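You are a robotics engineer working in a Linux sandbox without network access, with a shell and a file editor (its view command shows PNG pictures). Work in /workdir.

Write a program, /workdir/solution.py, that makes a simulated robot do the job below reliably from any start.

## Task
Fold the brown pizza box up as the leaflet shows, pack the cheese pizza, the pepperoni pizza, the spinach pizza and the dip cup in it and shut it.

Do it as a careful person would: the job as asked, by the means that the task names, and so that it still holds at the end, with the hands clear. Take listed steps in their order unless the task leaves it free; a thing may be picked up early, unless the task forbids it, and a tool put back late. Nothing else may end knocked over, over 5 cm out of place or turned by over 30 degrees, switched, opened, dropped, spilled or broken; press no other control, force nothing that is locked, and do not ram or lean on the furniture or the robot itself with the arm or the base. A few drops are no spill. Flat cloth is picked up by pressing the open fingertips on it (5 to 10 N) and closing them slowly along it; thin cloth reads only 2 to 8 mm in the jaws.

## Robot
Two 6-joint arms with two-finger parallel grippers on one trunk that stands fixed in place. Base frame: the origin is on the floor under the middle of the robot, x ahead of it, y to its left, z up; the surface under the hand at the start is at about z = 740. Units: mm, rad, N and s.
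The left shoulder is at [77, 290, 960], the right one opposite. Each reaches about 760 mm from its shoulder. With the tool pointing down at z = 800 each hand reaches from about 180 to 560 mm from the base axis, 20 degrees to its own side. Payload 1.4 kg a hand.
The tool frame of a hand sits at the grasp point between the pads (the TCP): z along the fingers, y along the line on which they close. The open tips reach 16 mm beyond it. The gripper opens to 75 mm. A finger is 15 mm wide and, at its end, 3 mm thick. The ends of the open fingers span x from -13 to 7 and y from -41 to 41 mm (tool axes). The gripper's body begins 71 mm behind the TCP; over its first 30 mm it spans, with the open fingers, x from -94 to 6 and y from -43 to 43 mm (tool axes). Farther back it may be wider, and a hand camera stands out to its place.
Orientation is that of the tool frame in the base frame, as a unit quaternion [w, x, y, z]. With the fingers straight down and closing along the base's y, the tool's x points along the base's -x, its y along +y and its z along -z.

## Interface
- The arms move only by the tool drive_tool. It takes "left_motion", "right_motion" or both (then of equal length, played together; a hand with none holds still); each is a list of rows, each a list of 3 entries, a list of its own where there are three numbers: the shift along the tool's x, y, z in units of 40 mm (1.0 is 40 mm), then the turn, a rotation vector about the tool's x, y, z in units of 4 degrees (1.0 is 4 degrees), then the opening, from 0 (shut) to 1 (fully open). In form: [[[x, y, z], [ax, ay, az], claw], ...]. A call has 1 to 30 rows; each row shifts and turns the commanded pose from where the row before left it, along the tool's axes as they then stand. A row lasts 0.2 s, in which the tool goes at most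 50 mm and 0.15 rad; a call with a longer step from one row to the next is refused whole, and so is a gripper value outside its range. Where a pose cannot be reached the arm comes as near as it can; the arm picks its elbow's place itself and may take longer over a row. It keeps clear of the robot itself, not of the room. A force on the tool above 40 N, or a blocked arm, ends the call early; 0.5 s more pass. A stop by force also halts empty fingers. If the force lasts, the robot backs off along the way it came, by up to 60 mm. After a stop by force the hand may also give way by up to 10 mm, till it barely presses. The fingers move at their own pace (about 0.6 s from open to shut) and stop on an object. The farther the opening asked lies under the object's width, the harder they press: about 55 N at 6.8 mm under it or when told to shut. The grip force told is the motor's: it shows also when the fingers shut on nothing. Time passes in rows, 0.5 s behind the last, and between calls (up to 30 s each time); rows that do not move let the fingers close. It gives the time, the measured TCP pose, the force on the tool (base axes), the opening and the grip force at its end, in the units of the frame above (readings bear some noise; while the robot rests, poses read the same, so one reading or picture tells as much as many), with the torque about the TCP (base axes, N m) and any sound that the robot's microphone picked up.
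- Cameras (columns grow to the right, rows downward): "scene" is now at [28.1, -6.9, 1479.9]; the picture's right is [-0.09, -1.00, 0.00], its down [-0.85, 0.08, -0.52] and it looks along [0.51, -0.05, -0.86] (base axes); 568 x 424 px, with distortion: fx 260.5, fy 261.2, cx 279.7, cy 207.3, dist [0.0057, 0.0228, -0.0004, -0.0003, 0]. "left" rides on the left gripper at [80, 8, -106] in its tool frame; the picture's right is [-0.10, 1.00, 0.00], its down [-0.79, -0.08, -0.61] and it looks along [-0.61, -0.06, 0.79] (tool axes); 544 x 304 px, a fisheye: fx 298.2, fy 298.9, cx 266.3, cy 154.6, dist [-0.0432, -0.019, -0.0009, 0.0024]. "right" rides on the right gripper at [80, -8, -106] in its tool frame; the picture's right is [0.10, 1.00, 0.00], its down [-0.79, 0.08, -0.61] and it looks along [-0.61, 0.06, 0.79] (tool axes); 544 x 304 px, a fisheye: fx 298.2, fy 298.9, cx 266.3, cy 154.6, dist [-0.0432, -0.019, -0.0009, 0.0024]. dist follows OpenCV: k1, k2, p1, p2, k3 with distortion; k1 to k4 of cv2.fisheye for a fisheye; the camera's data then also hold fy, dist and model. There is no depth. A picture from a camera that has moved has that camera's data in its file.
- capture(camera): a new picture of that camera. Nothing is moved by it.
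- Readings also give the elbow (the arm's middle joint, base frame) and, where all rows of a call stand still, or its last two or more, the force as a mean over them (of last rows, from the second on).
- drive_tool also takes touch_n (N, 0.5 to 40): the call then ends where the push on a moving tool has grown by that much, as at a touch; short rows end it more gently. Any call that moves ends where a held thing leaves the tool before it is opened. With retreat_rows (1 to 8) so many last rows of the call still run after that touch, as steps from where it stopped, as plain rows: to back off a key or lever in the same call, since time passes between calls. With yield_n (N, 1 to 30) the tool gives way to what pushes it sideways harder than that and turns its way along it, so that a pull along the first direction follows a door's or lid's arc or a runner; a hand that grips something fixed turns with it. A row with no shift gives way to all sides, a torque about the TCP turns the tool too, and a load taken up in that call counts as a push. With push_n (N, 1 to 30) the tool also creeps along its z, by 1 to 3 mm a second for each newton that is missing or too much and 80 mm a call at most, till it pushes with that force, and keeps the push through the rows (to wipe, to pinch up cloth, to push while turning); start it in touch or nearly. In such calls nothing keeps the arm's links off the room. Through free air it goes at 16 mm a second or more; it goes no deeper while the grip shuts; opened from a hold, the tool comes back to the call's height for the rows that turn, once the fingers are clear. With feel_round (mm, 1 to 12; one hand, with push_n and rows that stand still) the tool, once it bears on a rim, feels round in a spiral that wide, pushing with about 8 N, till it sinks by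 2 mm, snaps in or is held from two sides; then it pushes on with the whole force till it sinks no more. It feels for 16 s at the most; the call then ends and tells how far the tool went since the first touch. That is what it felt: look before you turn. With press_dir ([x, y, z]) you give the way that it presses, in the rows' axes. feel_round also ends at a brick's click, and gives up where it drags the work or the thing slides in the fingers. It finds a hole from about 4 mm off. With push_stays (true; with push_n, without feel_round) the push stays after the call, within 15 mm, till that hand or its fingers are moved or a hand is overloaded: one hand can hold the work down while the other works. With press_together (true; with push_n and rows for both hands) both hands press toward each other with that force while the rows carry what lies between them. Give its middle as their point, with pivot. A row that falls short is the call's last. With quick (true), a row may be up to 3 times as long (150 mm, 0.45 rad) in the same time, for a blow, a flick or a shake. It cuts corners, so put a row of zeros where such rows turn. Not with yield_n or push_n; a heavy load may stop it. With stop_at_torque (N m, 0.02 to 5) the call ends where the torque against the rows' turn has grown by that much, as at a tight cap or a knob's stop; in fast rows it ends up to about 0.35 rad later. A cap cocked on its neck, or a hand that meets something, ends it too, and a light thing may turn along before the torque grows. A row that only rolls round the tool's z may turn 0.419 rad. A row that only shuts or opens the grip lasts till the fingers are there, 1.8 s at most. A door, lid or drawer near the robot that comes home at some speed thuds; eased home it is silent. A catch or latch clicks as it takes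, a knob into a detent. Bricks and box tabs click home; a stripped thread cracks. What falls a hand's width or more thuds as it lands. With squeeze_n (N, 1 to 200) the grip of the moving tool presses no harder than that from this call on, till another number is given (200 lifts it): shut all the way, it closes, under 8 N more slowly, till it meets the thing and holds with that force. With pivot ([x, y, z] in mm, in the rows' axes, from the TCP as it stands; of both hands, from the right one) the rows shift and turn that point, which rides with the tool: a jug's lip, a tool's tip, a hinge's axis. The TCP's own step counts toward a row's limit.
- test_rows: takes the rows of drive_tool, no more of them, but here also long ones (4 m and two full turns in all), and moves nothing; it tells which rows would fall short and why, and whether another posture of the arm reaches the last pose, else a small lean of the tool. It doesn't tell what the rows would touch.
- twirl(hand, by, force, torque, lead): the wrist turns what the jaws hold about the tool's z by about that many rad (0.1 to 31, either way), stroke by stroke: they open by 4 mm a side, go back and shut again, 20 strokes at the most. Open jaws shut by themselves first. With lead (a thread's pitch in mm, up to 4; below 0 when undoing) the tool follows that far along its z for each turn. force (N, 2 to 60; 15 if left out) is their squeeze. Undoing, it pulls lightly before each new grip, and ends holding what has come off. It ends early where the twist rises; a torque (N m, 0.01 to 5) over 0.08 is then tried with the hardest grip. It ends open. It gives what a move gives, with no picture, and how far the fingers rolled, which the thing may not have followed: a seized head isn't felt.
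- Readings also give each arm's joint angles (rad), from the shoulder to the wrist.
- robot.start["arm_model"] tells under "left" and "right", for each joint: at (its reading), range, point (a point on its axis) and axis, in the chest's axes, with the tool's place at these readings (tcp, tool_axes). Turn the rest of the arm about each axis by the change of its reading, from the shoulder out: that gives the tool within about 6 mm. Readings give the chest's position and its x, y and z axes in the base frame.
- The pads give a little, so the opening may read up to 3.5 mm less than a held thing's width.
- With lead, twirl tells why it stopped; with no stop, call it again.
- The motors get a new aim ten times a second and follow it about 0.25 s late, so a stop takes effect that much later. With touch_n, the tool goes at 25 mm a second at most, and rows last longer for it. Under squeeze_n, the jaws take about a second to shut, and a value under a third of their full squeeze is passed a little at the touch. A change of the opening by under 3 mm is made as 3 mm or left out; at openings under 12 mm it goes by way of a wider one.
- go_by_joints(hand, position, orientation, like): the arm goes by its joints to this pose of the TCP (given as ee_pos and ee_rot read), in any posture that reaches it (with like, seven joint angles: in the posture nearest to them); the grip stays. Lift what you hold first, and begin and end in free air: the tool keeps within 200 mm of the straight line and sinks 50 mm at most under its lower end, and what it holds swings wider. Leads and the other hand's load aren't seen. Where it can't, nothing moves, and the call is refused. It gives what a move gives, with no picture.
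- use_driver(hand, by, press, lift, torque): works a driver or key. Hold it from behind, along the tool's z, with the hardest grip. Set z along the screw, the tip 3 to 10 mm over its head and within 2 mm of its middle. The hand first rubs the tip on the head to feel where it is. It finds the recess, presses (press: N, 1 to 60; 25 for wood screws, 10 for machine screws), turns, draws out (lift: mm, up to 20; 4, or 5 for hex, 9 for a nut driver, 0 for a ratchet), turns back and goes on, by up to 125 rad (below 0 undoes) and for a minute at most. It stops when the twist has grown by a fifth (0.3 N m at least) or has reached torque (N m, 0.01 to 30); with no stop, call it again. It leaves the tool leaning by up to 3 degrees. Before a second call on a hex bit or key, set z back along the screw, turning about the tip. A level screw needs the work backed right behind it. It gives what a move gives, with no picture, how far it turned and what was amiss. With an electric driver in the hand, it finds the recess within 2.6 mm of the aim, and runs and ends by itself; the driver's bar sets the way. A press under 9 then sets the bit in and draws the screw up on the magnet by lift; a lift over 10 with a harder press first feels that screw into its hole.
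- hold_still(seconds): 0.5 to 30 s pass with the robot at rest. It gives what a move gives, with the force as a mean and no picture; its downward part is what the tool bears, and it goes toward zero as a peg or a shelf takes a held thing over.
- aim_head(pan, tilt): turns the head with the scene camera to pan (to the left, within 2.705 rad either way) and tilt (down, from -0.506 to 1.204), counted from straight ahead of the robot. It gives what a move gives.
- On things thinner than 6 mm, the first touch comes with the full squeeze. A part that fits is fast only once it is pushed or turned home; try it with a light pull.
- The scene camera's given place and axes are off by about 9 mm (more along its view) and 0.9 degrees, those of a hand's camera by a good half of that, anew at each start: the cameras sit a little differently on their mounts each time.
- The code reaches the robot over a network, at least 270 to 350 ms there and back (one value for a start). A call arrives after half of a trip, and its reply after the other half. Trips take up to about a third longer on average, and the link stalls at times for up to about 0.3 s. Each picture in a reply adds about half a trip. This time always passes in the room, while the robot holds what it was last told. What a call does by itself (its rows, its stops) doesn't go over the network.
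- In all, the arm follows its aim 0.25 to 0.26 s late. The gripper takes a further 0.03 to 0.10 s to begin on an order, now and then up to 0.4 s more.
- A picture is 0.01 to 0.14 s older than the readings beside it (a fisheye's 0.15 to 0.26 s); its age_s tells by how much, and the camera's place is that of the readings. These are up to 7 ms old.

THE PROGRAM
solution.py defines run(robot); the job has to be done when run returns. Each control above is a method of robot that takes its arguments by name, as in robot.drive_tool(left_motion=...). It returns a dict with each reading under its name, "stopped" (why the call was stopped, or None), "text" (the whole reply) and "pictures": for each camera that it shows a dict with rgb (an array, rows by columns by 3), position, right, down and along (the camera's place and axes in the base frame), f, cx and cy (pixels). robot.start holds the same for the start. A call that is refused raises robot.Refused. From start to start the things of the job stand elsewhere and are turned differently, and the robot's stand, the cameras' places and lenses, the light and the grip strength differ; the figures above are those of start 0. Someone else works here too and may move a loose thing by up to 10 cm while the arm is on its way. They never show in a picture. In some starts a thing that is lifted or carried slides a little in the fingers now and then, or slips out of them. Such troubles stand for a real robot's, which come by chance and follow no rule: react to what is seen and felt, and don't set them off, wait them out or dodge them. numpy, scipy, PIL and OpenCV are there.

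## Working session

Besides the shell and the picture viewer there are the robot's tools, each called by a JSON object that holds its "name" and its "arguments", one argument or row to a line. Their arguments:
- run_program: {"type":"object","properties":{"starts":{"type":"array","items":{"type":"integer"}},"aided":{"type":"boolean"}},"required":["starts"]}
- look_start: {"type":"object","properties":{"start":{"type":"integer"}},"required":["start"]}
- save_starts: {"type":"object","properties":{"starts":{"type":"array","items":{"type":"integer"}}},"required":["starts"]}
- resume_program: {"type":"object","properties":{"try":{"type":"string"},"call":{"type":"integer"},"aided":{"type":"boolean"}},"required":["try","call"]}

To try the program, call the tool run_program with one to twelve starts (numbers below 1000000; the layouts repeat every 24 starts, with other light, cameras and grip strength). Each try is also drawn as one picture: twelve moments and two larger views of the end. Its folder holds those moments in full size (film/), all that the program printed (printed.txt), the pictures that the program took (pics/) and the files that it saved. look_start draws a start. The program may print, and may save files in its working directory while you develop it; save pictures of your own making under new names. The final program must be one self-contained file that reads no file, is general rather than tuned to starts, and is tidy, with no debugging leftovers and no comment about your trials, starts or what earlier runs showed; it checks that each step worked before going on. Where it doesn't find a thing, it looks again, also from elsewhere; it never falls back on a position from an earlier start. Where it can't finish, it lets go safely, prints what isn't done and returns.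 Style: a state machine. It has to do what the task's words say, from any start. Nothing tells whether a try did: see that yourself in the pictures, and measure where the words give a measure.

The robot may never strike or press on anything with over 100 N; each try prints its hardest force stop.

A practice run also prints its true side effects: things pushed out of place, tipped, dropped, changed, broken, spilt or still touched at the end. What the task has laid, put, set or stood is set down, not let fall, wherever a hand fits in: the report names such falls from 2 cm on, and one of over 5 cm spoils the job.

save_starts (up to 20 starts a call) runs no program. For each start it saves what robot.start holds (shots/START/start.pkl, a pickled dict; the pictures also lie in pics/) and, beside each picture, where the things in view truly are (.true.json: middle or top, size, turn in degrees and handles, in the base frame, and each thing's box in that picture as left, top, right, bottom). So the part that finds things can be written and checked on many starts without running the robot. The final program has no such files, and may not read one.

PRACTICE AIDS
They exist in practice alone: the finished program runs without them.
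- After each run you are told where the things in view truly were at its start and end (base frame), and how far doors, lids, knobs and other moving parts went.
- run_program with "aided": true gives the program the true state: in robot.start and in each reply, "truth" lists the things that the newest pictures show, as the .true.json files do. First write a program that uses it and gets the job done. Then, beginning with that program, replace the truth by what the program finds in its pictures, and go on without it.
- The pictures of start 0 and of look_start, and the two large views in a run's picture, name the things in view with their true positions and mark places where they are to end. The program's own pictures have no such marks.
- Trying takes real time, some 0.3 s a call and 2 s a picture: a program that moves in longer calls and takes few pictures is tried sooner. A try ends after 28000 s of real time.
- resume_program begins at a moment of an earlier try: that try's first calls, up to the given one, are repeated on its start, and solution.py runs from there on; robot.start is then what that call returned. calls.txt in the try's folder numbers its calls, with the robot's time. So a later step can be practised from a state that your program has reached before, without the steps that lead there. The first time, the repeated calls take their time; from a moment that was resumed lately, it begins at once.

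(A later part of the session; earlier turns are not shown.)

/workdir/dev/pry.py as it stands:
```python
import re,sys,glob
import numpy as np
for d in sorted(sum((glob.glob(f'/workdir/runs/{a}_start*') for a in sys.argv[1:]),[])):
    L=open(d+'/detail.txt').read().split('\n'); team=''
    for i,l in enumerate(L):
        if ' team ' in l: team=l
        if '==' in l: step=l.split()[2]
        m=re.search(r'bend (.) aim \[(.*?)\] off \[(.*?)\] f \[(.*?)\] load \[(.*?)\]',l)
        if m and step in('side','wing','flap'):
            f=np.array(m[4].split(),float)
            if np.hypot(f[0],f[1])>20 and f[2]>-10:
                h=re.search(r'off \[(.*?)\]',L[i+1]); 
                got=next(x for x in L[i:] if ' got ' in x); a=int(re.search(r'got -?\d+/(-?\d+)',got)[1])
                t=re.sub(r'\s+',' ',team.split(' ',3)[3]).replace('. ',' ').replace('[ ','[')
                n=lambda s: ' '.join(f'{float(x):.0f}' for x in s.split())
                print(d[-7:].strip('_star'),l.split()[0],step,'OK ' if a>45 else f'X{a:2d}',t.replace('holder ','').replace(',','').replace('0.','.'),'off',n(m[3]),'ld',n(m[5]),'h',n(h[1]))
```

```bash
cd /workdir; cat src/e_rig.py
```

```text
# ---------------------------------------------------------------- the robot

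@dataclass(frozen=True)
class Aim:
    """Where a point of the tool is truly to be, how the tool is to stand, its opening, the force that the point is to exert
    and the most that the jaws may press. A springy force is one that has to suit the card's stiffness.
    At an exact aim, what the arm falls short by is made up for."""
    point: np.ndarray
    R: np.ndarray
    grip: float = 0.
    tip: np.ndarray = field(default_factory=TIPS.copy)
    force: np.ndarray = field(default_factory=V(0, 0, 0).copy)
    squeeze: float = 25.
    springy: bool = False
    exact: bool = False

    def but(self, **changes):
        return replace(self, **changes)

    def shifted(self, by, **changes):
        return replace(self, point=self.point + by, **changes)

    def by_tip(self, tip):
        """The same pose, told by another point of the tool."""
        return replace(self, point=self.point + self.R @ (tip - self.tip), tip=tip)

    def steps_to(self, other, n):
        return [self.towards(other, (k + 1) / n) for k in range(n)]

    def towards(self, other, share):
        mix = lambda a, b: a + (b - a) * share
        return Aim(mix(self.point, other.point), rotmat(rotvec(other.R @ self.R.T) * share) @ self.R, mix(self.grip, other.grip),
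                   mix(self.tip, other.tip), mix(self.force, other.force), other.squeeze, other.springy)


class Hand:
    """One arm with what is known of its errors: joints (6, degrees), place (3) and the camera's turn on its mount (3)."""

    def __init__(self, name, start):
        self.name = name
        self.arm = Arm(1 if name == 'left' else -1)
        self.errors = np.zeros(12)
        self.read(start)
        self.lens, (p, R) = View(start['pictures'][name]), self.arm.pose(self.q)
        self.mount = R.T @ (self.lens.p - p), R.T @ self.lens.R
        self.shift, self.cargo = np.zeros(3), None
        self.sent, self.aim = self.q, self.now(grip=1.)

    def read(self, reply):
        if self.name + '_ee_pos' in reply:
            R = Rotation.from_quat(np.roll(reply[self.name + '_ee_rot'], -1)).as_matrix()
            self.q = self.arm.joints(V(*reply[self.name + '_ee_pos']), R)
            self.force, self.width = V(*reply[self.name + '_force']), reply[self.name + '_width']

    def revise(self, errors):
        """Takes on new errors; the aim is then where the same command truly leads."""
        q = self.joints(self.aim.point, self.aim.R, self.aim.tip)
        self.errors = errors
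        p, R = self.true_pose(q)
        self.aim = self.aim.but(point=p + R @ self.aim.tip, R=R)

    def true_pose(self, q):
        p, R = self.arm.pose(q + np.radians(self.errors[:6]))
        return p + self.errors[6:9], R

    def now(self, tip=TIPS, grip=None):
        """Where the hand truly is."""
        p, R = self.true_pose(self.q)
        return Aim(p + R @ tip, R, self.aim.grip if grip is None else grip, tip)

    def joints(self, point, R, tip):
        """The readings at which the tool truly stands so."""
        return self.arm.joints(point - R @ tip - self.errors[6:9], R) - np.radians(self.errors[:6])

    def command(self, aim):
        """The joints to ask for: beyond the aim by as much as they give way under its force."""
        q = self.joints(aim.point, aim.R, aim.tip)
        return q + aim.force @ self.arm.jacobian(q, aim.point)[:3] / 1000 / STIFFNESS

    def load(self):
        """The force that the steered point exerts, from how far the joints give way."""
        friction = V(.5, 1.5, 1.2, .14, .12, .07)
        levers = self.arm.jacobian(self.q, self.now(self.aim.tip).point)[:3].T / 1000
        return np.linalg.lstsq(levers / friction[:, None], STIFFNESS * (self.sent - self.q) / friction, rcond=None)[0]

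    def balls(self, q, grip, table):
        """The balls of GUARD, where the robot takes them to be, or those of another table, where they truly are."""
        grip = self.cargo.width / 75 if self.cargo else grip
        if table is GUARD:
            return self.arm.balls(q, grip, table)
        centres, radii = self.arm.balls(q + np.radians(self.errors[:6]), grip, table)
        return centres + self.errors[6:9], radii

    def ends(self, q, grip):
        """The balls of the fingertips and of what they hold."""
        p, R = self.true_pose(q)
        return joined(self.balls(q, grip, ENDS), *[self.cargo.balls(p + R @ PADS)] if self.cargo else [])

    def sweep(self, aims):
        """What the robot keeps clear for this hand through these aims."""
        balls = [self.balls(q, aim.grip, GUARD) for aim in aims for q in (self.command(aim), self.joints(aim.point, aim.R, aim.tip))]
        return np.array([centres for centres, _ in balls]), balls[0][1]

    def lens_at(self, aim):
        """A view, for its geometry alone, as this hand would have it at that aim."""
        self.lens.p, self.lens.R = aim.point + aim.R @ (self.mount[0] - aim.tip), aim.R @ self.mount[1]
        return self.lens

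    def place_camera(self, view):
        """Sets a view of this hand where its camera truly is; gives how it depends on the errors."""
        q = self.arm.joints(*self.carrier(view))
        p, R = self.true_pose(q)
        R = R @ rotmat(np.radians(self.errors[9:]))
        view.p, view.R = p + R @ (self.mount[0] + self.shift), R @ self.mount[1]
        return self.dependence(q)

    def dependence(self, q):
        """How the camera's place (mm) and turn (degrees) depend on the errors."""
        p, R = self.true_pose(q)
        lever = R @ self.mount[0]
        by_joints = self.arm.jacobian(q, p + lever) * np.repeat([np.pi / 180, 1], 3)[:, None]
        return np.c_[by_joints, np.eye(6, 3), np.r_[np.radians(np.cross(R.T, lever).T), R]]

    def carrier(self, view):
        """The pose that the tool read when a view was taken."""
        R = view.given[1] @ self.mount[1].T
        return view.given[0] - R @ self.mount[0], R

    def camera_shift(self, view):
        view.p, view.R = view.given
        return view.camera_shift(*self.carrier(view))


class Rig:
    """Moves the hands and takes pictures. Each picture of the box refines, in one Kalman filter, the errors of both arms (12 each),
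    those of the scene camera (6) and the box's place (3)."""

    def __init__(self, robot):
        self.robot = robot
        self.hands = [Hand(name, robot.start) for name in HANDS]
        self.box, self.clicks, self.failures, self.chance = None, 0, 0, np.random.default_rng(0)
        self.table_edge, self.leaflet = 200., np.full(Plan.GRID.shape[1], 600.)
        self.boards, self.feet, self.outcomes = np.zeros((0, 3)), {}, [{}]
        self.forget()

    def forget(self):
        """Starts the filter anew."""
        self.doubt = np.diag(np.r_[np.tile([.7, 1, 1.2, 2.5, 2.5, 2.5, 7, 6, 4, .4, .4, .4], 2), 9, 9, 10, .8, .8, .8, 0, 0, 0] ** 2)
        self.scene_errors = np.zeros(6)
        for hand in self.hands:
            hand.revise(np.zeros(12))

    def other(self, hand):
        return self.hands[1 - self.hands.index(hand)]

    def note(self, reply):
        for hand in self.hands:
            hand.read(reply)
        self.clicks += str(reply.get('heard')).count('click')
        return reply

    def expect(self, names, *outcomes):
        """Notes how these creases may stand after the next step, if not as now. The last outcome is the most in the way."""
        self.outcomes = [dict(zip(names, angles)) for angles in ([self.box.angles[name] for name in names], *outcomes)]

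    def assume(self):
        self.box = self.box and self.box.folded(self.outcomes[-1])

    # Motion

    def play(self, paths, still=0, **options):
        """Plays equally long lists of (joints, opening), one for each hand that moves. The robot stops where card that lay
        between the fingers leaves them; that matters only to a hand that carries."""
        if min(slack(q) for path in paths.values() for q, _ in path) < -21:
            raise Trouble('a pose is out of reach')
        rows, steps = {hand: [] for hand in paths}, []
        for index, step in enumerate(zip(*(path + path[-1:] * still for path in paths.values()))):
            ends = [hand.arm.pose(np.array([hand.sent, q])) for hand, (q, _) in zip(paths, step)]
            n = int(max(max(norm(p[1] - p[0]) / 45, norm(rotvec(R[0].T @ R[1])) / .14) for p, R in ends)) + 1
            steps += [index] * n
            for hand, (q, grip) in zip(paths, step):
                p, R = hand.arm.pose(np.linspace(hand.sent, q, n + 1))
                rows[hand] += [[(R[k].T @ (p[k + 1] - p[k]) / 40).round(9).tolist(), (np.degrees(rotvec(R[k].T @ R[k + 1])) / 4).round(9).tolist(),
                                float(np.clip(grip, 0, 1))] for k in range(n)]
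                hand.sent = q
        for first in range(0, len(steps), 30):
            reply = self.note(self.robot.drive_tool(**{hand.name + '_motion': part[first:first + 30] for hand, part in rows.items()}, **options))
            if reply['stopped'] or 'short' in reply['text']:
                for hand in paths:
                    hand.sent, hand.aim = hand.q, hand.now(grip=hand.width / 75)
                row = re.search(r'row (\d+).*held thing', reply['stopped'] or '')
                if not row or any(hand.cargo for hand in paths):
                    raise Trouble(f'a move ended early: {reply["stopped"] or re.search(".*short.*", reply["text"])[0]}')
                say('goes on after', reply['stopped'])
                rest = {hand: path[min(steps[first + int(row[1]) - 1], len(path) - 1):] for hand, path in paths.items()}
                return self.play(rest, still, **options)

    def follow(self, plans, speed=20., still=1, **options):
        """Takes each hand along straight lines through its aims; speed is in mm a row."""
        paths, last = {hand: [] for hand in plans}, {hand: hand.aim.by_tip(aims[0].tip) for hand, aims in plans.items()}
        for step in zip(*plans.values()):
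            n = int(max(max(norm(b.point - a.point) / speed, norm(rotvec(a.R.T @ b.R)) / .12, norm(b.force - a.force) / 4)
                        for a, b in zip(last.values(), step)) - 1e-6) + 1
            for hand, goal in zip(plans, step):
                paths[hand] += [(hand.command(aim), aim.grip) for aim in last[hand].steps_to(goal, n)]
                last[hand] = goal
        self.play(paths, still, **options)
        for hand, aim in last.items():
            hand.aim = aim

    def move(self, hand, *aims, **options):
        self.follow({hand: aims}, **options)

    def wait(self, seconds):
        self.note(self.robot.hold_still(seconds=seconds))

    def obstacles(self, *boxes):
        """Balls all over the box, as it stands or in each of these states, the boards and the things to be packed."""
        things = [thing.balls(foot + Z * thing.height / 2) for thing, foot in self.feet.items()]
        return joined((self.boards + Z * BOARD / 3, BOARD * 2 / 3), *things, *(box.balls for box in boxes or [self.box] if box))

    def before_leaflet(self, points):
        return np.interp(points[..., 1], Plan.GRID[0, :, 1], self.leaflet) - points[..., 0]

    def clearance(self, hand, q, grip, obstacles, least_slack=1):
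        """The least gap of the hand, but for its fingertips, to the robot's body, the table, the leaflet and the obstacles."""
        centres, radii = hull = hand.balls(q, grip, HULL)
        height = centres[..., 2] - TABLE
        leaflet = np.maximum(self.before_leaflet(centres) + .2 * height, height - 300)
        gaps = np.minimum(body_gap(hand.arm.balls(q, grip, GUARD[:19])) - 8, (np.minimum(height, leaflet) - radii).min(-1))
        return np.where(slack(q) > least_slack, np.minimum(gaps, gap(hull, obstacles)), -999)

    def rise(self, hand, aim, height, drift):
        """Joints on the way from an aim up to that height of the fingertips, and at last aside by the drift.
        The hand draws in where reach ends, and leans where the wrist's range does."""
        climb = max(height - aim.by_tip(TIPS).point[2], 0)
        inward, way, drawn = unit((hand.arm.base - aim.point) * [1, 1, 0]), [], 0
        for share in np.linspace(0, 1, int((climb + norm(drift)) / 20) + 2):
            point = aim.point + share * climb * Z + share ** 2 * drift
            while not (q := hand.joints(point + drawn * inward, aim.R, aim.tip))[2] > LOWEST[2] and drawn < 120:
                drawn += 2
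            way.append(np.clip(q, LOWEST + .05 * share, HIGHEST - .05 * share))
        return np.array(way)

    def room(self, hand, q, grip, obstacles):
        """The least gap of the hand, with its fingertips and what they hold, to the obstacles and to the other arm."""
        other = self.other(hand)
        return np.min([self.clearance(hand, q, grip, obstacles, -3), gap(hand.ends(q, grip), obstacles) - 2,
                       gap(hand.balls(q, grip, GUARD), other.balls(other.sent, other.aim.grip, GUARD)) - 14], 0)

    def route(self, hand, goal):
        """The joints of a way through free air to the goal, the index at which the opening changes, and its least gap.
        It tries plain ways first, the lowest first, and then any."""
        side, obstacles, chance, best = hand.arm.side, self.obstacles(), np.random.default_rng(0), (None, 0, -np.inf)

        def room_from_end(way, grip):
            gaps = self.room(hand, way, grip, obstacles)
            return (gaps + 5 + max(3 - gaps[0], 0) * np.maximum(1 - np.arange(len(way)) / 4, 0)).min()

        plain = sorted(itertools.product((50, 70, 90, 115, 160, 220, 270), (0, .15, .3, .5)), key=lambda way: way[0] + 400 * way[1])
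        for k in range(len(plain) + 250):
            if k < len(plain):
                heights, swing, drifts = plain[k][:1] * 2, plain[k][1], np.zeros((2, 3))
            else:
                heights, swing, drifts = 40 + 240 * chance.random(2) ** 2, chance.random() / 2, chance.normal(0, 60, (2, 3)) * [1, 1, 0]
            up, down = (self.rise(hand, aim, TABLE + height, drift) for aim, height, drift in zip((hand.aim, goal), heights, drifts))
            ends = [q + np.eye(6)[0] * side * np.clip(.8 - side * q[0], 0, swing) for q in (up[-1], down[-1])]
            across = np.r_[np.linspace(up[-1], ends[0], 5), np.linspace(*ends, 24)[1:-1], np.linspace(ends[1], down[-1], 5)]
            if not np.isfinite(across).all():
                continue
            least = min(self.room(hand, across, goal.grip, obstacles).min(), hand.ends(across, goal.grip)[0][..., 2].min() - TABLE - 30)
            if least > best[2] + 1:
                least = min(least, room_from_end(up, hand.aim.grip), room_from_end(down, goal.grip))
            if least > best[2] + 1:
                best = np.r_[up, across[1:-1], down[::-1]], len(up), least
            if best[2] > (7 if k < len(plain) else 3):
                break
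        return best

    def lowered(self, hand, way):
        """The same way, but no higher than need be, so that a thing that slips out of the fingers does not fall far."""
        p, R = hand.arm.pose(np.concatenate([np.linspace(a, b, 3, endpoint=False) for a, b in zip(way, way[1:])] + [way[-1:]]))
        drops = np.arange(0, 120, 4)
        q = np.nan_to_num(hand.arm.joints(p[:, None] - drops[:, None] * Z, R[:, None]))
        free = (self.room(hand, q, 0, self.obstacles()) > 9) & (hand.ends(q, 0)[0][..., 2].min(-1) > TABLE + 32) & (slack(q) > 2)
        drop = drops[np.maximum(free.cumprod(1).sum(1) - 1, 0)]
        drop[[0, -1]] = 0
        drop = (drop + cdist(p[:, :2], p[:, :2]) * 1.5 + abs(np.arange(len(p))[:, None] - np.arange(len(p))) * .3 + p[:, 2:] - p[:, 2]).min(1)
        return hand.arm.joints(p - np.maximum(drop, 0)[:, None] * Z, R)

    def travel(self, hand, goal, **options):
        """Goes up, across and down to the goal, gently at both ends, and slowly and low with a thing in the fingers."""
        way, turn, least = self.route(hand, goal)
        if least < -3:
            raise Trouble(f'no free way for the {hand.name} hand')
        way, pace = (self.lowered(hand, way), .45) if hand.cargo else (way, 1)
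        p, R = hand.arm.pose(way)
        lengths = np.maximum(norm(np.diff(p, axis=0)) / 40, norm(rotvec(R[1:] @ R[:-1].transpose(0, 2, 1))) / .13) / pace
        marks = np.r_[0, np.cumsum(lengths + 1e-6)]
        n = int(marks[-1]) + 4
        steps = np.minimum(np.minimum(np.arange(1, n + 1) / 2, np.arange(n, 0, -1) / 4), 1)
        path = [(V(*(np.interp(at, marks, joint) for joint in way.T)), hand.aim.grip if at < marks[turn - 1] - 1e-3 else goal.grip)
                for at in np.cumsum(steps) / steps.sum() * marks[-1]]
        self.play({hand: path}, still=2, **options)
        hand.aim = goal

    def park(self, hand, afresh=False):
        """Takes a hand out to its side; afresh also makes the robot's command and this one agree again."""
        goal = Aim(V(300, 550 * hand.arm.side, 940), frame(-Z, -X), 1.)
        if norm(hand.aim.point - goal.point) > 25:
            self.travel(hand, goal)
        if afresh:
            hand.sent = hand.command(goal)
            p, R = hand.arm.pose(hand.sent)
            self.note(self.robot.go_by_joints(hand=hand.name, position=p.tolist(), orientation=np.roll(Rotation.from_matrix(R).as_quat(), 1).tolist()))

    def withdraw(self):
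        """Ends whatever the hands were doing: they let go, draw back along their fingers and park."""
        self.assume()
        for hand in sorted(self.hands, key=lambda hand: (hand.aim.force[2] < -8, -hand.now().point[2])):
            free = hand.now(grip=max(hand.aim.grip, min(hand.width / 75 + .2, 1)))
            ways = [free.shifted(way * 35) for way in (-free.R[:, 2], Z, 0 * Z)]
            hand.cargo = None
            for _ in range(3):
                try:
                    self.move(hand, free, free, next((aim for aim in ways if slack(hand.command(aim)) > -5), free), speed=8)
                    self.park(hand, afresh=True)
                    break
                except (Trouble, self.robot.Refused):
                    free = hand.now()
                    ways = [free.shifted(Z * up) for up in (70, 30, 0)]

    # Pictures

    def view(self, hand=None):
        """A new picture from a hand, or from the scene camera, with how its place depends on the filter's state."""
        name = hand.name if hand else 'scene'
        view = View(self.note(self.robot.capture(camera=name))['pictures'][name])
        view.depends = np.zeros((6, len(self.doubt)))
        if hand:
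            first = 12 * self.hands.index(hand)
            view.given = view.p, view.R
            view.depends[:, first:first + 12] = hand.place_camera(view)
        else:
            view.p, view.R = view.p + self.scene_errors[:3], rotmat(np.radians(self.scene_errors[3:])) @ view.R
            view.depends[:, 24:30] = np.eye(6)
        view.noise = np.diag(np.repeat([1.2, .3] if hand else [3, .3], 3) ** 2)
        return view

    def unsettle(self, mm, degrees):
        """Notes that the box may have moved by about so much."""
        self.doubt[30:, 30:] += np.diag(V(mm, mm, degrees) ** 2)

    def fit(self, view, skip=(), least=.6, earlier=()):
        """Refines the state by a view of the box, but for the panels to skip, and keeps earlier views true to it.
        Tells whether the box is there as thought."""
        H = view.depends.copy()
        H[:3, 30:] = -np.c_[X, Y, np.radians(np.cross(Z, view.p - self.box.centre))]
        H[5, 32] = -1
        expected, box, place = H @ self.doubt @ H.T + view.noise, self.box, (view.p, view.R)
        far = 2.5 * view.f[0] * (np.sqrt(expected[0, 0] + expected[1, 1]) / (view.p[2] - TABLE) + np.radians(np.sqrt(expected[5, 5])) / 2)
        share, move, left = view.register(box, expected, skip, [r for r in (48, 32, 20, 12, 7, 4, 3) if r <= max(far, 7)])
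        view.share = share
        if share < least:
            view.p, view.R = place
            return False
        self.correct(H, expected, move, left)
        for each in (view, *earlier):
            each.anchor(box, self.box)
        return True

    def felt(self, hand, height):
        """Refines the state by a touch of the steered point at a known height."""
        point, H, first = hand.now(hand.aim.tip).point, np.zeros((1, len(self.doubt))), 12 * self.hands.index(hand)
        H[0, first:first + 9] = *np.radians(hand.arm.jacobian(hand.q, point)[2]), *Z
        if abs(height - point[2]) < 6:
            self.correct(H, H @ self.doubt @ H.T + 1, V(height - point[2]), 0)

    def correct(self, H, expected, found, left):
        gain = self.doubt @ H.T @ np.linalg.inv(expected)
        change = gain @ found
        self.doubt = self.doubt - gain @ (expected - left) @ gain.T
        for hand, part in zip(self.hands, (change[:12], change[12:24])):
            hand.revise(hand.errors + part)
        self.scene_errors = self.scene_errors + change[24:30]
        self.box = self.box.moved(*(self.box.centre[:2] + change[30:32]), self.box.yaw + change[32])
```

```bash
cd /workdir; cat src/f_pack.py; cat dev/x.sh; cat dev/ed.py
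```

```text
class Packer(Hands):
    """Also carries the things into the box and shuts it."""
    HOLD = 9.                                           # how high over its foot a thing is held
    AFAR, NEAR = V(24, 0, -68), V(0, 0, -30)            # from where it is looked at before, in tool axes

    def things_in(self, view):
        """The foot of each thing that a view shows on the table, on a board or in the box, but not in another one's place there."""
        feet = {}
        for thing, tops in sightings(view).items():
            for top in tops[::-1]:
                taken = any(other is not thing and self.box.holds(foot) and norm((top - foot)[:2]) < 38 for other, foot in self.feet.items())
                if top[0] > self.table_edge - 60 and self.before_leaflet(top) > -10 and not taken:
                    ground = TABLE + (CARD if self.box.holds(top) else BOARD)
                    feet[thing] = view.on_level(top, ground + thing.level) - thing.level * Z
        return feet

    def seek(self, thing):
        """Looks for a thing with the hands' cameras, in the box and all over the table."""
        spots = [(hand, V(x, y * hand.arm.side, TABLE)) for x, y in ((420, 90), (400, 420), (620, 420), (500, 620), (560, 200)) for hand in self.hands]
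        for hand, spot in spots:
            self.park(self.other(hand))
            aims = sorted(self.viewpoints(hand, [spot], (330,))[0], key=lambda aim: (aim.R @ hand.mount[1])[2, 2])
            aim = next((aim for aim in aims[:12] if self.route(hand, aim)[2] > 5), None)
            feet = self.things_in(self.look_from(hand, aim)) if aim else {}
            if thing in feet:
                return feet[thing]
        raise Trouble(f'the {thing.name} is not found')

    def side_grips(self, hand, middles, tilt, grip, obstacles):
        """The cost and the aim of the best way to hold something at one of these middles by its sides, with the tool tilted so."""
        turns = np.arange(-105, 106, 15)
        headings = np.degrees(np.arctan2(*(middles - hand.arm.base).T[1::-1]))[:, None] + turns
        R = rot(Z, headings) @ rot(Y, -tilt) @ frame(-Z, -X)
        q, gaps = hand.joints(middles[:, None], R, PADS), []
        for shift in (0, 35 * Z, 70 * Z, 8 * Z + R @ self.AFAR):
            above = hand.joints(middles[:, None] + shift, R, PADS)
            gaps.append(self.clearance(hand, np.nan_to_num(above), grip, obstacles))
        gaps = np.min(gaps, 0)
        costs = np.where((gaps > 1) & (slack(q) > 2), np.maximum(16 - gaps, 0) / 3 + np.maximum(15 - slack(q), 0) / 6 + (turns / 70) ** 2, np.inf)
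        return [(row.min(), Aim(middle, axes[row.argmin()], grip, PADS)) for row, middle, axes in zip(costs, middles, R)]

    def plan_transfer(self, thing, foot, tilts=(0, 12, 22, 30, 36, 42, 47, 51, 54)):
        """The best hand with its aims for taking a thing up and for setting it down in a free corner of the box."""
        obstacles, best = self.obstacles(), (np.inf,)
        spots = [self.box.at(x, y, CARD) for x in (-41, 41) for y in (-37, 41)]
        spots = np.array([spot for spot in spots if all(norm(spot - other) > 58 for other in self.feet.values())]).reshape(-1, 3)
        for hand, tilt in itertools.product(self.hands, tilts):
            (cost, pick), = self.side_grips(hand, foot[None] + self.HOLD * Z, tilt, 1., obstacles)
            if cost < np.inf:
                for more, place in self.side_grips(hand, spots + (self.HOLD + 2) * Z, tilt, (thing.width + 9) / 75, obstacles):
                    more += 3 * ((place.point - self.box.centre)[1] * hand.arm.side < 0)
                    best = min(best, (cost + more + (tilt / 25) ** 2, hand, pick, place, tilt), key=lambda option: option[0])
        if best[0] == np.inf:
            raise NoRoom(f'the {thing.name} cannot be taken into the box')
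        say('transfer', thing.name, round(best[0], 1), best[1].name, best[4], (best[3].point - self.box.centre) @ self.box.axes, best[2].R[:, 0].round(2), best[3].R[:, 0].round(2))
        return best[1:4]

    def approach(self, thing, foot):
        """Brings a hand right before the thing, with a look from afar and one from there. Gives the plan for it."""
        for _ in range(4):
            hand, pick, place = self.plan_transfer(thing, foot)
            self.park(self.other(hand))
            view = self.look_from(hand, pick.shifted(pick.R @ self.AFAR + 8 * Z))
            seen = (locate(view, thing, top) for top in sightings(view, foot[2] - TABLE + thing.level, 2)[thing][:3])
            before, foot = foot, next((spot for spot in seen if spot is not None), None)
            if foot is None:
                raise Trouble(f'the {thing.name} is not found')
            say('seen', thing.name, foot, 'moved', norm(before - foot), truly(thing))
            pick = pick.but(point=foot + self.HOLD * Z)
            near = pick.shifted(pick.R @ self.NEAR + 8 * Z)
            if norm(foot - before) < 30 and min(slack(hand.command(aim)) for aim in (pick, near)) > 0:
                shift = drift(view, self.look_from(hand, near), foot + thing.level * Z)
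                if shift is not None:
                    foot = foot + shift
                    if min(slack(hand.command(aim.shifted(shift))) for aim in (pick, near)) > -1:
                        return hand, pick.shifted(shift), place
        raise Trouble(f'the {thing.name} does not stay in place')

    def take(self, hand, thing, pick):
        """Shuts the fingers gently on the thing."""
        self.move(hand, pick.shifted(-25 * pick.R[:, 2] + 4 * Z), speed=10)
        self.settle(hand, pick)
        peek(hand, 'width')
        for _ in range(4):
            width = hand.width
            self.move(hand, hand.aim.but(grip=0.), still=3, squeeze_n=3.2)
            if width - hand.width < 1 or abs(hand.width - thing.width + 1) < 2:
                break
        say('width', hand.width)
        peek(hand, 'width')
        if not -10 < hand.width - thing.width < 3:
            raise Trouble(f'the fingers have missed the {thing.name}')
        self.move(hand, hand.aim, still=2, squeeze_n=5)
        say('width', hand.width)
        hand.cargo = thing

    def settle(self, hand, aim):
        """Goes to an aim, and makes up for what the arm falls short by."""
        self.move(hand, aim.shifted(4 * Z), speed=7, still=2)
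        lag = aim.point + 4 * Z - hand.now(aim.tip).point
        self.move(hand, aim.shifted(np.clip(lag, -5, 5) * [.6, .6, 1]), speed=3, still=2)

    def set_down(self, hand, place):
        """Lowers the thing till it all but stands, lets it go and rises."""
        self.settle(hand, place.but(grip=0.))
        hand.cargo = None
        self.move(hand, hand.aim.but(grip=place.grip), still=4)
        self.move(hand, hand.aim.shifted(55 * Z), speed=10, squeeze_n=25)

    def transfer(self, thing, foot):
        self.feet.pop(thing, None)
        hand, pick, place = self.approach(thing, foot)
        self.take(hand, thing, pick)
        try:
            self.move(hand, hand.aim.shifted(20 * Z), speed=6)
            self.travel(hand, place.shifted(25 * Z, grip=0.))
            self.expect_box()
        except Trouble:
            if hand.width > thing.width - 12:
                self.travel(hand, pick.shifted(25 * Z, grip=0.))
                self.set_down(hand, pick)
            raise
        if hand.width < thing.width - 12:
            raise Trouble(f'the {thing.name} has slipped out of the fingers')
        self.set_down(hand, place)
        self.feet[thing] = place.point - (self.HOLD + 2) * Z

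    def slide(self, hand, aim, by):
        """Presses on a board at the aim and slides it so far. Gives the arguments that undo this."""
        self.press(hand, aim, 8)
        self.move(hand, hand.aim.shifted(by, force=4 * unit(by) - 8 * Z), speed=6, still=2)
        self.move(hand, hand.aim.but(point=hand.now().point, force=-8 * Z))
        self.let_up(hand)
        return hand, aim.shifted(by), -by

    def pull(self, foot, spots):
        """Draws a board nearer, by one of these spots in line with the thing on it."""
        hand = min(self.hands, key=lambda hand: norm(foot - hand.arm.base))
        way = unit((hand.arm.base - foot) * [1, 1, 0])
        costs = norm(spots - foot - 100 * way) / 10 + np.where(cdist(spots, list(self.feet.values()) + [foot]).min(1) < 45, np.inf, 0)
        _, aim = self.stances(hand, spots, costs, self.obstacles(), limit=15)
        if aim is None or norm((foot - hand.arm.base)[:2]) < 620:
            raise Trouble('the thing cannot be brought within reach')
        return self.slide(hand, aim, 70 * way)

    def shut(self):
        """One hand lowers the lid. The other keeps the box from sliding, then pushes the flap in and guides it down.
        Its fingers rub sideways on the flap meanwhile, so that it does not stick to them."""
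        pusher, guide = self.hands[::self.box.lid_side]
        lid = Lid(self.box)
        way = [*np.linspace((max(lid.slope, 55), np.clip(lid.rest, 40, 60)), (113, 90), 10), *((slope, 90) for slope in range(116, 162, 3))]
        style = min(itertools.product((1, -1), (0, -12, 12)),
                    key=lambda style: self.strain(pusher, [lid.lower(*style, *mark) for mark in way[::4]]) + self.variety())
        aims, stop = [lid.lower(*style, *mark) for mark in way], lid.guide(197, 36, 0, 20)

        def together(guided, held):
            self.follow({guide: guided, pusher: [held.but(force=held.force - aim.force) for aim in guided]}, speed=4, still=2, squeeze_n=25)

        self.travel(guide, lid.guide(220, 36, 0, 20))
        self.travel(pusher, aims[0].shifted(130 * lid.out))
        self.expect_box()
        self.unsettle(5, 1.5)
        self.follow({pusher: [aims[0].shifted(15 * lid.out)], guide: [stop]})
        for part in (aims[:10], aims[10:]):
            self.follow({pusher: part, guide: [stop.but(force=-aim.force * [1, 1, 0]) for aim in part]}, speed=8, still=2, squeeze_n=25)
            peek(guide, 'upright', 0)
        for _ in range(5):
            say('slope', V(*lid.felt_by(pusher)))
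            if pusher.force[2] > 20:
                raise Trouble('the lid does not go down')
            if (short := 161 - lid.felt_by(pusher)[1]) > 1.5:
                self.move(pusher, pusher.aim.shifted(-.8 * short * Z), speed=3, still=2)
        held, slid = pusher.aim, lid.felt_by(pusher)[0]
        self.move(guide, lid.guide(212 - slid, 36, 0, 20), lid.guide(220 - slid, 64), speed=6, still=2)
        peek(guide, 'beside', 0); say('slope', V(*lid.felt_by(pusher)))
        together([lid.guide(204 - slid, 64), lid.guide(193 - slid, 61, 2), lid.guide(179 - slid, 56, 4)], held)
        for _ in range(2):
            lag = (lid.guide(179 - lid.felt_by(pusher)[0], 56).point - guide.now(stop.tip).point) @ lid.out
            together([guide.aim.shifted(np.clip(lag, -4, 6) * lid.out)], held)
        peek(guide, 'tuck', 0); say('slope', V(*lid.felt_by(pusher)))
        ramp = guide.aim
        for _ in range(10):
            if (slope := lid.felt_by(pusher)[1]) < 173:
                held = lid.lower(*style, min(slope + 17, 183))
                together([ramp.but(grip=.3)] * 3 + [ramp] * 3, held)
                peek(guide, 'rub', 0); say('slope', V(*lid.felt_by(pusher)))
        together([ramp.shifted(4 * Z, force=0 * Z), ramp.shifted(4 * Z - 30 * lid.out, force=0 * Z)], held)
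        peek(guide, 'free', 0); say('slope', V(*lid.felt_by(pusher)))
        self.wait(10)
        back = [lid.lower(*style, *mark).but(force=0 * Z) for mark in ((170, 90), *way[::-4])]
        self.move(pusher, *back, back[-1].shifted(60 * lid.out + 30 * Z), speed=8)
        self.let_up(guide)
        self.assume()
#!/bin/bash
# x.sh run from to : working lines, no holder
awk -F'[# ]' -v a=$2 -v b=$3 '$2>=a && $2<=b' /workdir/runs/$1/detail.txt | grep -v "fit \|whereab\|withdraw\|let_up\|look_from\|press \|bear_down\|{}" | grep -v "bend .*f \[[^]]*-\(27\|20\|18\|16\|15\)\. *\] load" | awk '/ land /{l=$0; next} {if(l){print l; l=""} print}' | sed "s/TRUE \[[^]]*\] [0-9]* //; s/\[ */[/g; s/  */ /g; s/\. / /g; s/\.\]/]/g; s/ \]/]/g; s/ bend / /; s/ aim / /; s/-0 /0 /g; s/'//g; s/ {.*chee.*//; s/ w [0-9.]* *$//" | cut -c1-${W:-150}
def sub(f,a,b,n=1):
    s=open(f).read(); assert a in s,(f,a); open(f,'w').write(s.replace(a,b,n))
def cut(f,a,b,new):
    s=open(f).read(); i=s.index(a); j=s.index(b,i) if b else len(s); open(f,'w').write(s[:i]+new+s[j:])
P='/workdir/src/f_pack.py'
A,B,C,D,W,E,F,G=(f'/workdir/src/{n}.py' for n in 'a_geometry b_arm c_box d_vision d_wares e_rig f_hands g_job'.split())
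```

```bash
cd /workdir; W=135 dev/x.sh 090_start17 305 470
```

```text
#306 r [-111.6 125.3 38.5] off [-1.6 1.7 1.5] f [0 0 0] load [1.3 -0.2 -1.8] F [1 -0.9 1.7]
#307 r [-111.6 125.3 38.5] off [-1.3 3.4 0.4] f [0 0 0] load [1.1 -0.7 -1.2] F [-2.7 -4.6 0.8]
#309 r [-77.8 57.3 38.5] off [1.4 2.1 -1.9] f [-1.8 -0.9 -0] load [-2.9 -4.3 7.7] F [5 2.5 -1.9]
#310 r [-79 55.6 40] off [2.5 3.2 -2.5] f [-1.8 -0.9 -0] load [-3.6 -5.8 10.7] F [4.8 3.7 -3]
#311 r [-80.1 54.4 40.8] off [3.2 3.1 -1.9] f [-1.8 -0.9 -0] load [-3.7 -5.1 9] F [4.9 3.7 -3.5]
#312 over {far back ear: 85, near back ear: 147}
#314 r [-53.5 91.7 73.5] off [1.1 3.1 -3.2] f [0 0 0] load [-0.1 -1.8 5.5] F [-0.2 -0.1 -2.9]
#318 place [395 -84 740] 0 19 334.0 676.0
#326 got 90/88
#326 == wing t=1017
#326 team 3.1 left [135.7 265 0] [-0.18, -0.26, -0.95] holder [-35 290 3] [0.63, 0.17, -0.75]
#338 land l [135.7 265 -4.4] off [-0.8 1.4 2.9] f [0 0 0] load [0 -0.4 -3.7] F [-3.3 1.4 5]
#339 l [135.7 265 -1.4] off [-1 1.8 -0.6] f [0 0 -7] load [-0.1 -0.5 -5.9] F [-4 1.4 8.8]
#340 l [127.7 265 -1.4] off [-9 3.3 -3.3] f [-22.5 3.4 -7] load [-21.2 2.7 -1.7] F [19.5 -4.5 12.8]
#341 l [83.4 264.5 27.8] off [0 0 0] f [0 0 0] load [0 0 0] F [6.3 -0.8 -0.2]
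#341 r [-34.3 290.5 6.1] off [0 0 0] f [0 0 0] load [0 0 0] F [-0.7 5.2 5.7]
#348 place [395 -84 740] 0 19 334.0 676.0
#356 got 1/0
#356 == wing t=1104
#356 team 5.2 left [135.7 265 0] [-0.18, -0.26, -0.95] holder [-35 290 3] [0.63, 0.17, -0.75]
#366 land l [135.7 264.9 -4.4] off [0.6 1.4 3.1] f [0 0 0] load [0.4 -0.6 -4.6] F [-0.1 -0.3 5.3]
#367 l [135.7 264.9 -1.2] off [0.3 1.9 -0.3] f [0 0 -7] load [-0.1 -0.6 -6.5] F [-0.6 -0.9 6.3]
#368 l [127.7 264.9 -1.2] off [-11 4.2 -3.3] f [-26.1 4 -7] load [-24.1 3 -2.3] F [22.5 -4.2 12.2]
#369 l [88.4 263.4 10.9] off [0 0 0] f [0 0 0] load [0 0 0] F [0.5 -0.2 0.7]
#369 r [-34 288.2 5.8] off [0 0 0] f [0 0 0] load [0 0 0] F [-2.7 3.2 6.8]
#376 place [395 -84 740] 0 17 334.0 676.0
#384 got 2/1
#384 == wing t=1189
#384 team 4.2 left [135.7 240 0] [-0.18, -0.26, -0.95] holder [-35 270 3] [0.63, 0.17, -0.75]
#397 land l [135.7 239.9 -6.1] off [-0.2 1.5 4.6] f [0 0 0] load [0.4 -0.6 -6.4] F [-4.1 2.1 6.1]
#398 l [135.7 239.9 -1.4] off [-0.6 1.5 -0.1] f [0 0 -7] load [-0.2 -0.4 -6.6] F [0.4 0.3 7.6]
#399 l [127.7 239.9 -1.4] off [-7.8 3.2 -2.3] f [-16.2 3 -7] load [-15 2.4 -3.9] F [13.6 -2.7 10.1]
#400 l [139.8 239.9 13.9] off [0 0.2 1.6] f [0 0 0] load [-0.3 0 -1.6] F [-9.3 2.5 -0.6]
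#401 l [139.7 239.9 -1.4] off [-4.2 2 0.1] f [0 0 -7] load [0.1 -0.2 -6.9] F [-7 2.3 6.7]
#402 l [127.2 239.9 -1.4] off [-1.8 1.6 -2.3] f [-12 2.2 -7] load [-12.5 2 -3.1] F [12.6 -2.3 10.3]
#403 l [118.2 239.9 18.1] off [4.6 1.1 -1.1] f [-9.5 1.9 7.1] load [-11.3 1.3 10.3] F [14.4 -1.7 -3.4]
#404 l [96.9 239.9 28.7] off [-28.7 9.8 -2.1] f [-7.6 1.7 3.1] load [-0.3 -0.5 3.4] F [5.7 -1.2 -1.1]
#405 l [85.6 239.9 28.1] off [-24.3 6.3 -3.8] f [-4.9 1.2 0.5] load [0.8 0.2 3.9] F [6.4 -2.4 -1.9]
#406 l [85.6 239.9 28.1] off [-2.6 0.1 -1.3] f [0 0 0] load [1 0 1.1] F [2.3 -0.6 -1.6]
#413 place [395 -84 740] 0 17 334.0 680.0
#421 got 1/0
#421 == wing t=1285
#421 team 5.4 left [135.7 240 0] [-0.18, -0.26, -0.95] holder [-35 270 3] [0.63, 0.17, -0.75]
#433 land l [135.7 240 -6.1] off [-0.2 2.1 4.8] f [0 0 0] load [-0.2 -0.6 -6.1] F [-1.5 0.1 5.2]
#434 l [135.7 240 -1.3] off [-0.6 2.4 0.1] f [0 0 -7] load [-0.5 -0.6 -6.7] F [-3.7 0.7 6.3]
#435 l [127.7 240 -1.3] off [-8.6 3.7 -3] f [-22.5 4.1 -7] load [-21.2 3.4 -2.8] F [15.4 -1.9 10.1]
#436 l [139.7 240 14] off [0.6 -0.3 2.3] f [0 0 0] load [-0.5 0.1 -2.2] F [-8.9 2.9 1]
#437 l [139.6 240 -1.3] off [-5 1.4 -0] f [0 0 -7] load [0.5 -0.1 -7] F [-5.5 1 8]
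#438 l [127.2 240 -1.3] off [-2.1 1.9 -2] f [-12 2.2 -7] load [-12.6 1.9 -3.2] F [9.8 -1.7 9.2]
#439 l [118.2 240 18.1] off [5.6 1.2 0.8] f [-9.5 1.9 7.1] load [-11.6 1.2 7.8] F [13.9 -2.6 -2.8]
#440 l [96.8 240 28.8] off [24 0.6 0.1] f [-7.6 1.7 3.1] load [-14.7 0.4 9] F [16.1 -1.5 -1.6]
#441 l [85.6 240 28.1] off [30.4 0 0.3] f [-11.1 2.8 0.5] load [-21 1.6 9.2] F [17.5 -0.9 -1]
#442 l [78 240 24.1] off [34.8 -1.7 0.1] f [-15.5 4.1 -3.2] load [-27.5 3.6 8.8] F [23.6 -2.7 -0.5]
#443 l [104.5 234.6 24.6] off [0 0 0] f [0 0 0] load [0 0 0] F [3.3 0.6 -0.2]
#443 r [-36.8 268.2 6] off [0 0 0] f [0 0 0] load [0 0 0] F [-2.9 2.8 8.2]
#450 place [395 -84 740] 0 10 338.0 684.0
#458 got 2/1
#458 == wing t=1388
#458 team 7.8 left [135.7 265 0] [-0.19, 0.02, -0.98] holder [-20 230 3] [0.17, 0.52, -0.84]
```

```bash
cd /workdir; cat runs/090_start17/printed.txt | cut -c1-220 | head -60; python3 dev/pry.py 090 | tail -80
```

```text
[6 calibrate] [48 shift] [70 side] got 90/90 -24/-25 -25/-25
[111 side] got 91/92 -31/-32 -32/-32
[141 ear] got 92/89 91/91
[171 ear] got 88/86 92/92
[201 front] got 52/52 59/57 2/2
[236 tuck] #256 heard: click, click
got 90/90 74/79 95/100
[268 ear] got 86/85
[297 ear] got 90/88
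[326 wing] make_fold: a move ended early: stopped in row 18 (right hand): the force on the tool passed its limit at 40 N (the readings are from after the stop); the commanded pose is now the measured one
got 1/0
[356 wing] make_fold: a move ended early: stopped in row 7 (left hand): the arm was blocked (hand on something outside); the commanded pose is now the measured one
got 2/1
[384 wing] make_fold: the finger has slipped off the card
got 1/0
[421 wing] make_fold: a move ended early: stopped in row 4 (left hand): the arm was blocked (hand on something outside); the commanded pose is now the measured one
got 2/1
[458 wing] got 103/103
[501 wing] got 101/101
[533 flap] got 59/60
[571 shift] [591 pack] [613 pack] [635 pack] [635 pull_board] [650 pack] [650 pull_board] [663 shift] [686 pack] [727 pack] [747 put_board_back] [760 put_board_back] [775 lid] got 35/39 4/0
[811 lid] got 37/40 1/-1
[843 lid] got 39/40 0/0
[875 lid] got 38/40 1/0
[905 lid] got 38/40 1/0
[936 give_up] Not finished: the box is not shut
[942 None] 
1 #122 side OK  right [148 -60 .] [-.2 .47 -.86] [-35 -20 3.] [.33 -.17 -.93] off -10 2 -3 ld -20 3 -1 h -0 1 -2
1 #375 wing OK  left [135.7 240 0 ] [-.16 -.49 -.86] [-35 190 3.] [.17 .52 -.84] off -10 -3 -3 ld -21 -4 2 h 2 -1 0
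1 #496 flap OK  left [-30 375 .] [.26 -.19 -.95] [-40 195 3.] [.25 .25 -.94] off -3 -6 0 ld -0 -20 -11 h -7 3 0
10 #85 side OK  right [148 -60 .] [-.19 .48 -.86] [-35 -20 3.] [.33 -.17 -.93] off -7 2 -3 ld -21 3 -2 h -0 1 -1
10 #123 side OK  left [-148 -30 .] [.19 -.47 -.86] [20 -40 3.] [-.17 .52 -.84] off 9 8 1 ld 19 -5 -11 h -7 -3 -2
10 #347 wing OK  left [135.7 215 0 ] [-.18 -.26 -.95] [-35 250 3.] [.63 .17 -.75] off -9 2 -4 ld -20 5 -4 h 2 -3 -3
10 #386 wing X 0 left [-135.7 290 0 ] [.19 -.25 -.95] [35 210 3.] [.25 .48 -.84] off 8 -3 4 ld 23 -12 -18 h -12 0 -6
10 #418 wing X 8 right [-135.7 265 0 ] [.19 .48 -.86] [35 310 3.] [-.17 -.52 -.84] off 12 -3 2 ld 24 12 -16 h -7 -0 -2
10 #505 flap OK  left [-30 375 .] [.26 -.18 -.95] [-40 210 3.] [.25 .48 -.84] off -3 -4 -0 ld 1 -21 -17 h -2 -0 -3
13 #80 side OK  right [148 -30 .] [-.19 .47 -.86] [-35 20 3.] [.52 -.17 -.84] off -10 3 -3 ld -20 4 -1 h 0 3 -1
13 #116 side OK  right [-148 60 .] [.18 .26 -.95] [35 80 3.] [-.33 -.57 -.75] off 8 -0 2 ld 21 4 -10 h -10 2 -5
13 #340 wing OK  left [135.7 290 0 ] [-.19 .02 -.98] [-35 270 3.] [.17 .52 -.84] off -9 -5 -4 ld -21 0 0 h 3 -4 -0
13 #376 wing X 0 left [-135.7 265 0 ] [.18 -.48 -.86] [35 210 3.] [.25 .48 -.84] off 76 -19 26 ld 4 -0 2 h -12 -0 -8
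13 #406 wing OK  right [-135.7 290 0 ] [.2 .47 -.86] [35 310 3.] [-.17 -.52 -.84] off 14 -6 1 ld 23 6 -12 h -6 1 -4
13 #446 flap OK  left [-0 375 .] [.25 -.19 -.95] [-0 195 3.] [.52 .17 -.84] off -3 -6 0 ld 1 -20 -12 h -8 2 -2
15 #85 side OK  right [148 -0 .] [-.2 .47 -.86] [-35 40 3.] [.17 -.52 -.84] off -8 2 -4 ld -21 3 -0 h 4 3 0
15 #125 side X39 left [-148 0 .] [.2 -.47 -.86] [35 -60 3.] [-.18 -.06 -.98] off 11 2 2 ld 20 -11 -12 h -9 3 -4
15 #374 wing OK  left [135.7 290 0 ] [-.19 -.48 -.86] [-35 250 3.] [.17 .52 -.84] off -10 -1 -3 ld -20 -4 0 h -0 -5 -1
15 #409 wing OK  left [-135.7 265 0 ] [.19 -.48 -.86] [35 210 3.] [.25 .48 -.84] off 8 4 2 ld 23 -14 -18 h -17 -4 -10
15 #481 flap OK  left [0 375 .] [.26 -.19 -.95] [0 195 3.] [.25 .48 -.84] off -1 -6 1 ld 1 -21 -11 h -9 -1 -3
16 #80 side OK  right [148 -30 .] [-.2 .47 -.86] [-35 20 3.] [.33 -.17 -.93] off -13 2 -3 ld -20 4 -0 h 2 2 -2
16 #337 wing OK  left [135.7 215 0 ] [-.19 -.48 -.86] [-35 210 3.] [.33 .17 -.93] off -11 3 -4 ld -20 -0 0 h -0 -4 -4
16 #411 flap OK  left [30 375 .] [.25 -.19 -.95] [20 195 3.] [.25 .25 -.94] off -2 -6 0 ld -1 -20 -6 h -9 2 -2
17 #86 side OK  right [148 -60 .] [-.19 -.02 -.98] [-35 -40 3.] [.17 -.52 -.84] off -12 4 -3 ld -21 -0 -2 h 6 5 -1
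17 #340 wing X 0 left [135.7 265 0 ] [-.18 -.26 -.95] [-35 290 3.] [.63 .17 -.75] off -9 3 -3 ld -21 3 -2 h 2 -4 -3
17 #368 wing X 1 left [135.7 265 0 ] [-.18 -.26 -.95] [-35 290 3.] [.63 .17 -.75] off -11 4 -3 ld -24 3 -2 h 2 -6 -6
17 #435 wing X 1 left [135.7 240 0 ] [-.18 -.26 -.95] [-35 270 3.] [.63 .17 -.75] off -9 4 -3 ld -21 3 -3 h 1 -6 -5
17 #476 wing OK  left [135.7 265 0 ] [-.19 .02 -.98] [-20 230 3.] [.17 .52 -.84] off -11 -4 -2 ld -24 -3 0 h 5 -2 1
17 #550 flap OK  left [-0 375 .] [.26 -.19 -.95] [-20 195 3.] [.25 .25 -.94] off -5 -6 0 ld -2 -20 -10 h -6 3 0
18 #118 side OK  right [148 -0 .] [-.2 .47 -.86] [-35 40 3.] [.52 -.17 -.84] off -10 1 -3 ld -21 3 -2 h 3 2 1
18 #154 side OK  right [-148 -0 .] [.18 .26 -.95] [35 60 3.] [.25 -.48 -.84] off 7 1 2 ld 22 9 -15 h -10 3 -8
18 #394 wing OK  left [135.7 265 0 ] [-.19 -.48 -.86] [-35 230 3.] [.17 .52 -.84] off -11 1 -4 ld -21 -3 1 h 2 -1 0
18 #430 wing X32 right [-135.7 265 0 ] [.2 .47 -.86] [35 310 3.] [.25 -.48 -.84] off 10 -0 2 ld 20 8 -10 h -12 3 -7
18 #500 flap OK  left [0 375 .] [.25 -.19 -.95] [-20 195 3.] [.25 .25 -.94] off -3 -3 -0 ld -1 -22 -10 h -4 1 -1
19 #197 side OK  right [148 30 .] [-.2 .47 -.86] [-35 60 3.] [.52 -.17 -.84] off -8 -1 -3 ld -21 3 -2 h 0 2 -2
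19 #487 wing OK  left [135.7 290 0 ] [-.19 .01 -.98] [-35 270 3.] [.17 .52 -.84] off -9 -2 -4 ld -22 -0 -0 h 3 -5 -0
19 #582 flap OK  left [-30 375 .] [.26 -.18 -.95] [-40 210 3.] [.25 .48 -.84] off -4 -5 1 ld 2 -21 -15 h -5 -1 -3
21 #102 side OK  left [148 -30 .] [-.19 -.48 -.86] [-35 0 3.] [.52 .17 -.84] off -8 -1 -3 ld -21 3 -1 h -0 2 -1
21 #389 wing OK  right [135.7 265 0 ] [-.19 -.01 -.98] [-35 250 3.] [.17 -.52 -.84] off -10 -3 -3 ld -21 0 -2 h 2 -4 -2
21 #464 flap OK  right [30 375 .] [.26 .18 -.95] [-0 195 3.] [.25 -.25 -.94] off -7 -7 0 ld -3 -20 -10 h -7 3 -0
3 #83 side OK  left [148 60 .] [-.19 -.48 -.86] [-35 20 3.] [.52 .17 -.84] off -9 -3 -3 ld -21 -2 -1 h 1 -2 1
3 #340 wing OK  left [135.7 290 0 ] [-.19 .26 -.95] [-35 250 3.] [.17 .52 -.84] off -8 -7 -3 ld -22 -3 -0 h 9 -6 -3
3 #465 flap OK  left [0 375 .] [.25 -.19 -.95] [-20 195 3.] [.25 .25 -.94] off -6 -8 1 ld -1 -20 -13 h -4 2 0
4 #83 side OK  right [148 -60 .] [-.19 .48 -.86] [-35 -40 3.] [.33 -.17 -.93] off -10 -0 -3 ld -21 1 0 h -0 3 -3
4 #365 wing OK  left [135.7 240 0 ] [-.17 -.27 -.95] [-35 290 3.] [.63 .17 -.75] off -8 5 -3 ld -22 6 -3 h 2 -8 -6
4 #491 flap OK  left [-0 375 .] [.27 -.17 -.95] [-20 195 3.] [.25 .25 -.94] off -4 -8 0 ld -1 -20 -12 h -6 2 -1
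7 #101 side OK  right [148 -60 .] [-.19 .48 -.86] [-35 -20 3.] [.52 -.17 -.84] off -12 3 -3 ld -20 2 -1 h 0 1 1
7 #396 wing OK  left [135.7 215 0 ] [-.2 -.47 -.86] [-35 250 3.] [.48 .25 -.84] off -7 4 -4 ld -21 4 -4 h 3 -6 -4
7 #482 flap OK  left [-30 375 .] [.25 -.19 -.95] [-40 195 3.] [.25 .48 -.84] off -3 2 -0 ld -0 -23 -13 h -5 4 -1
```

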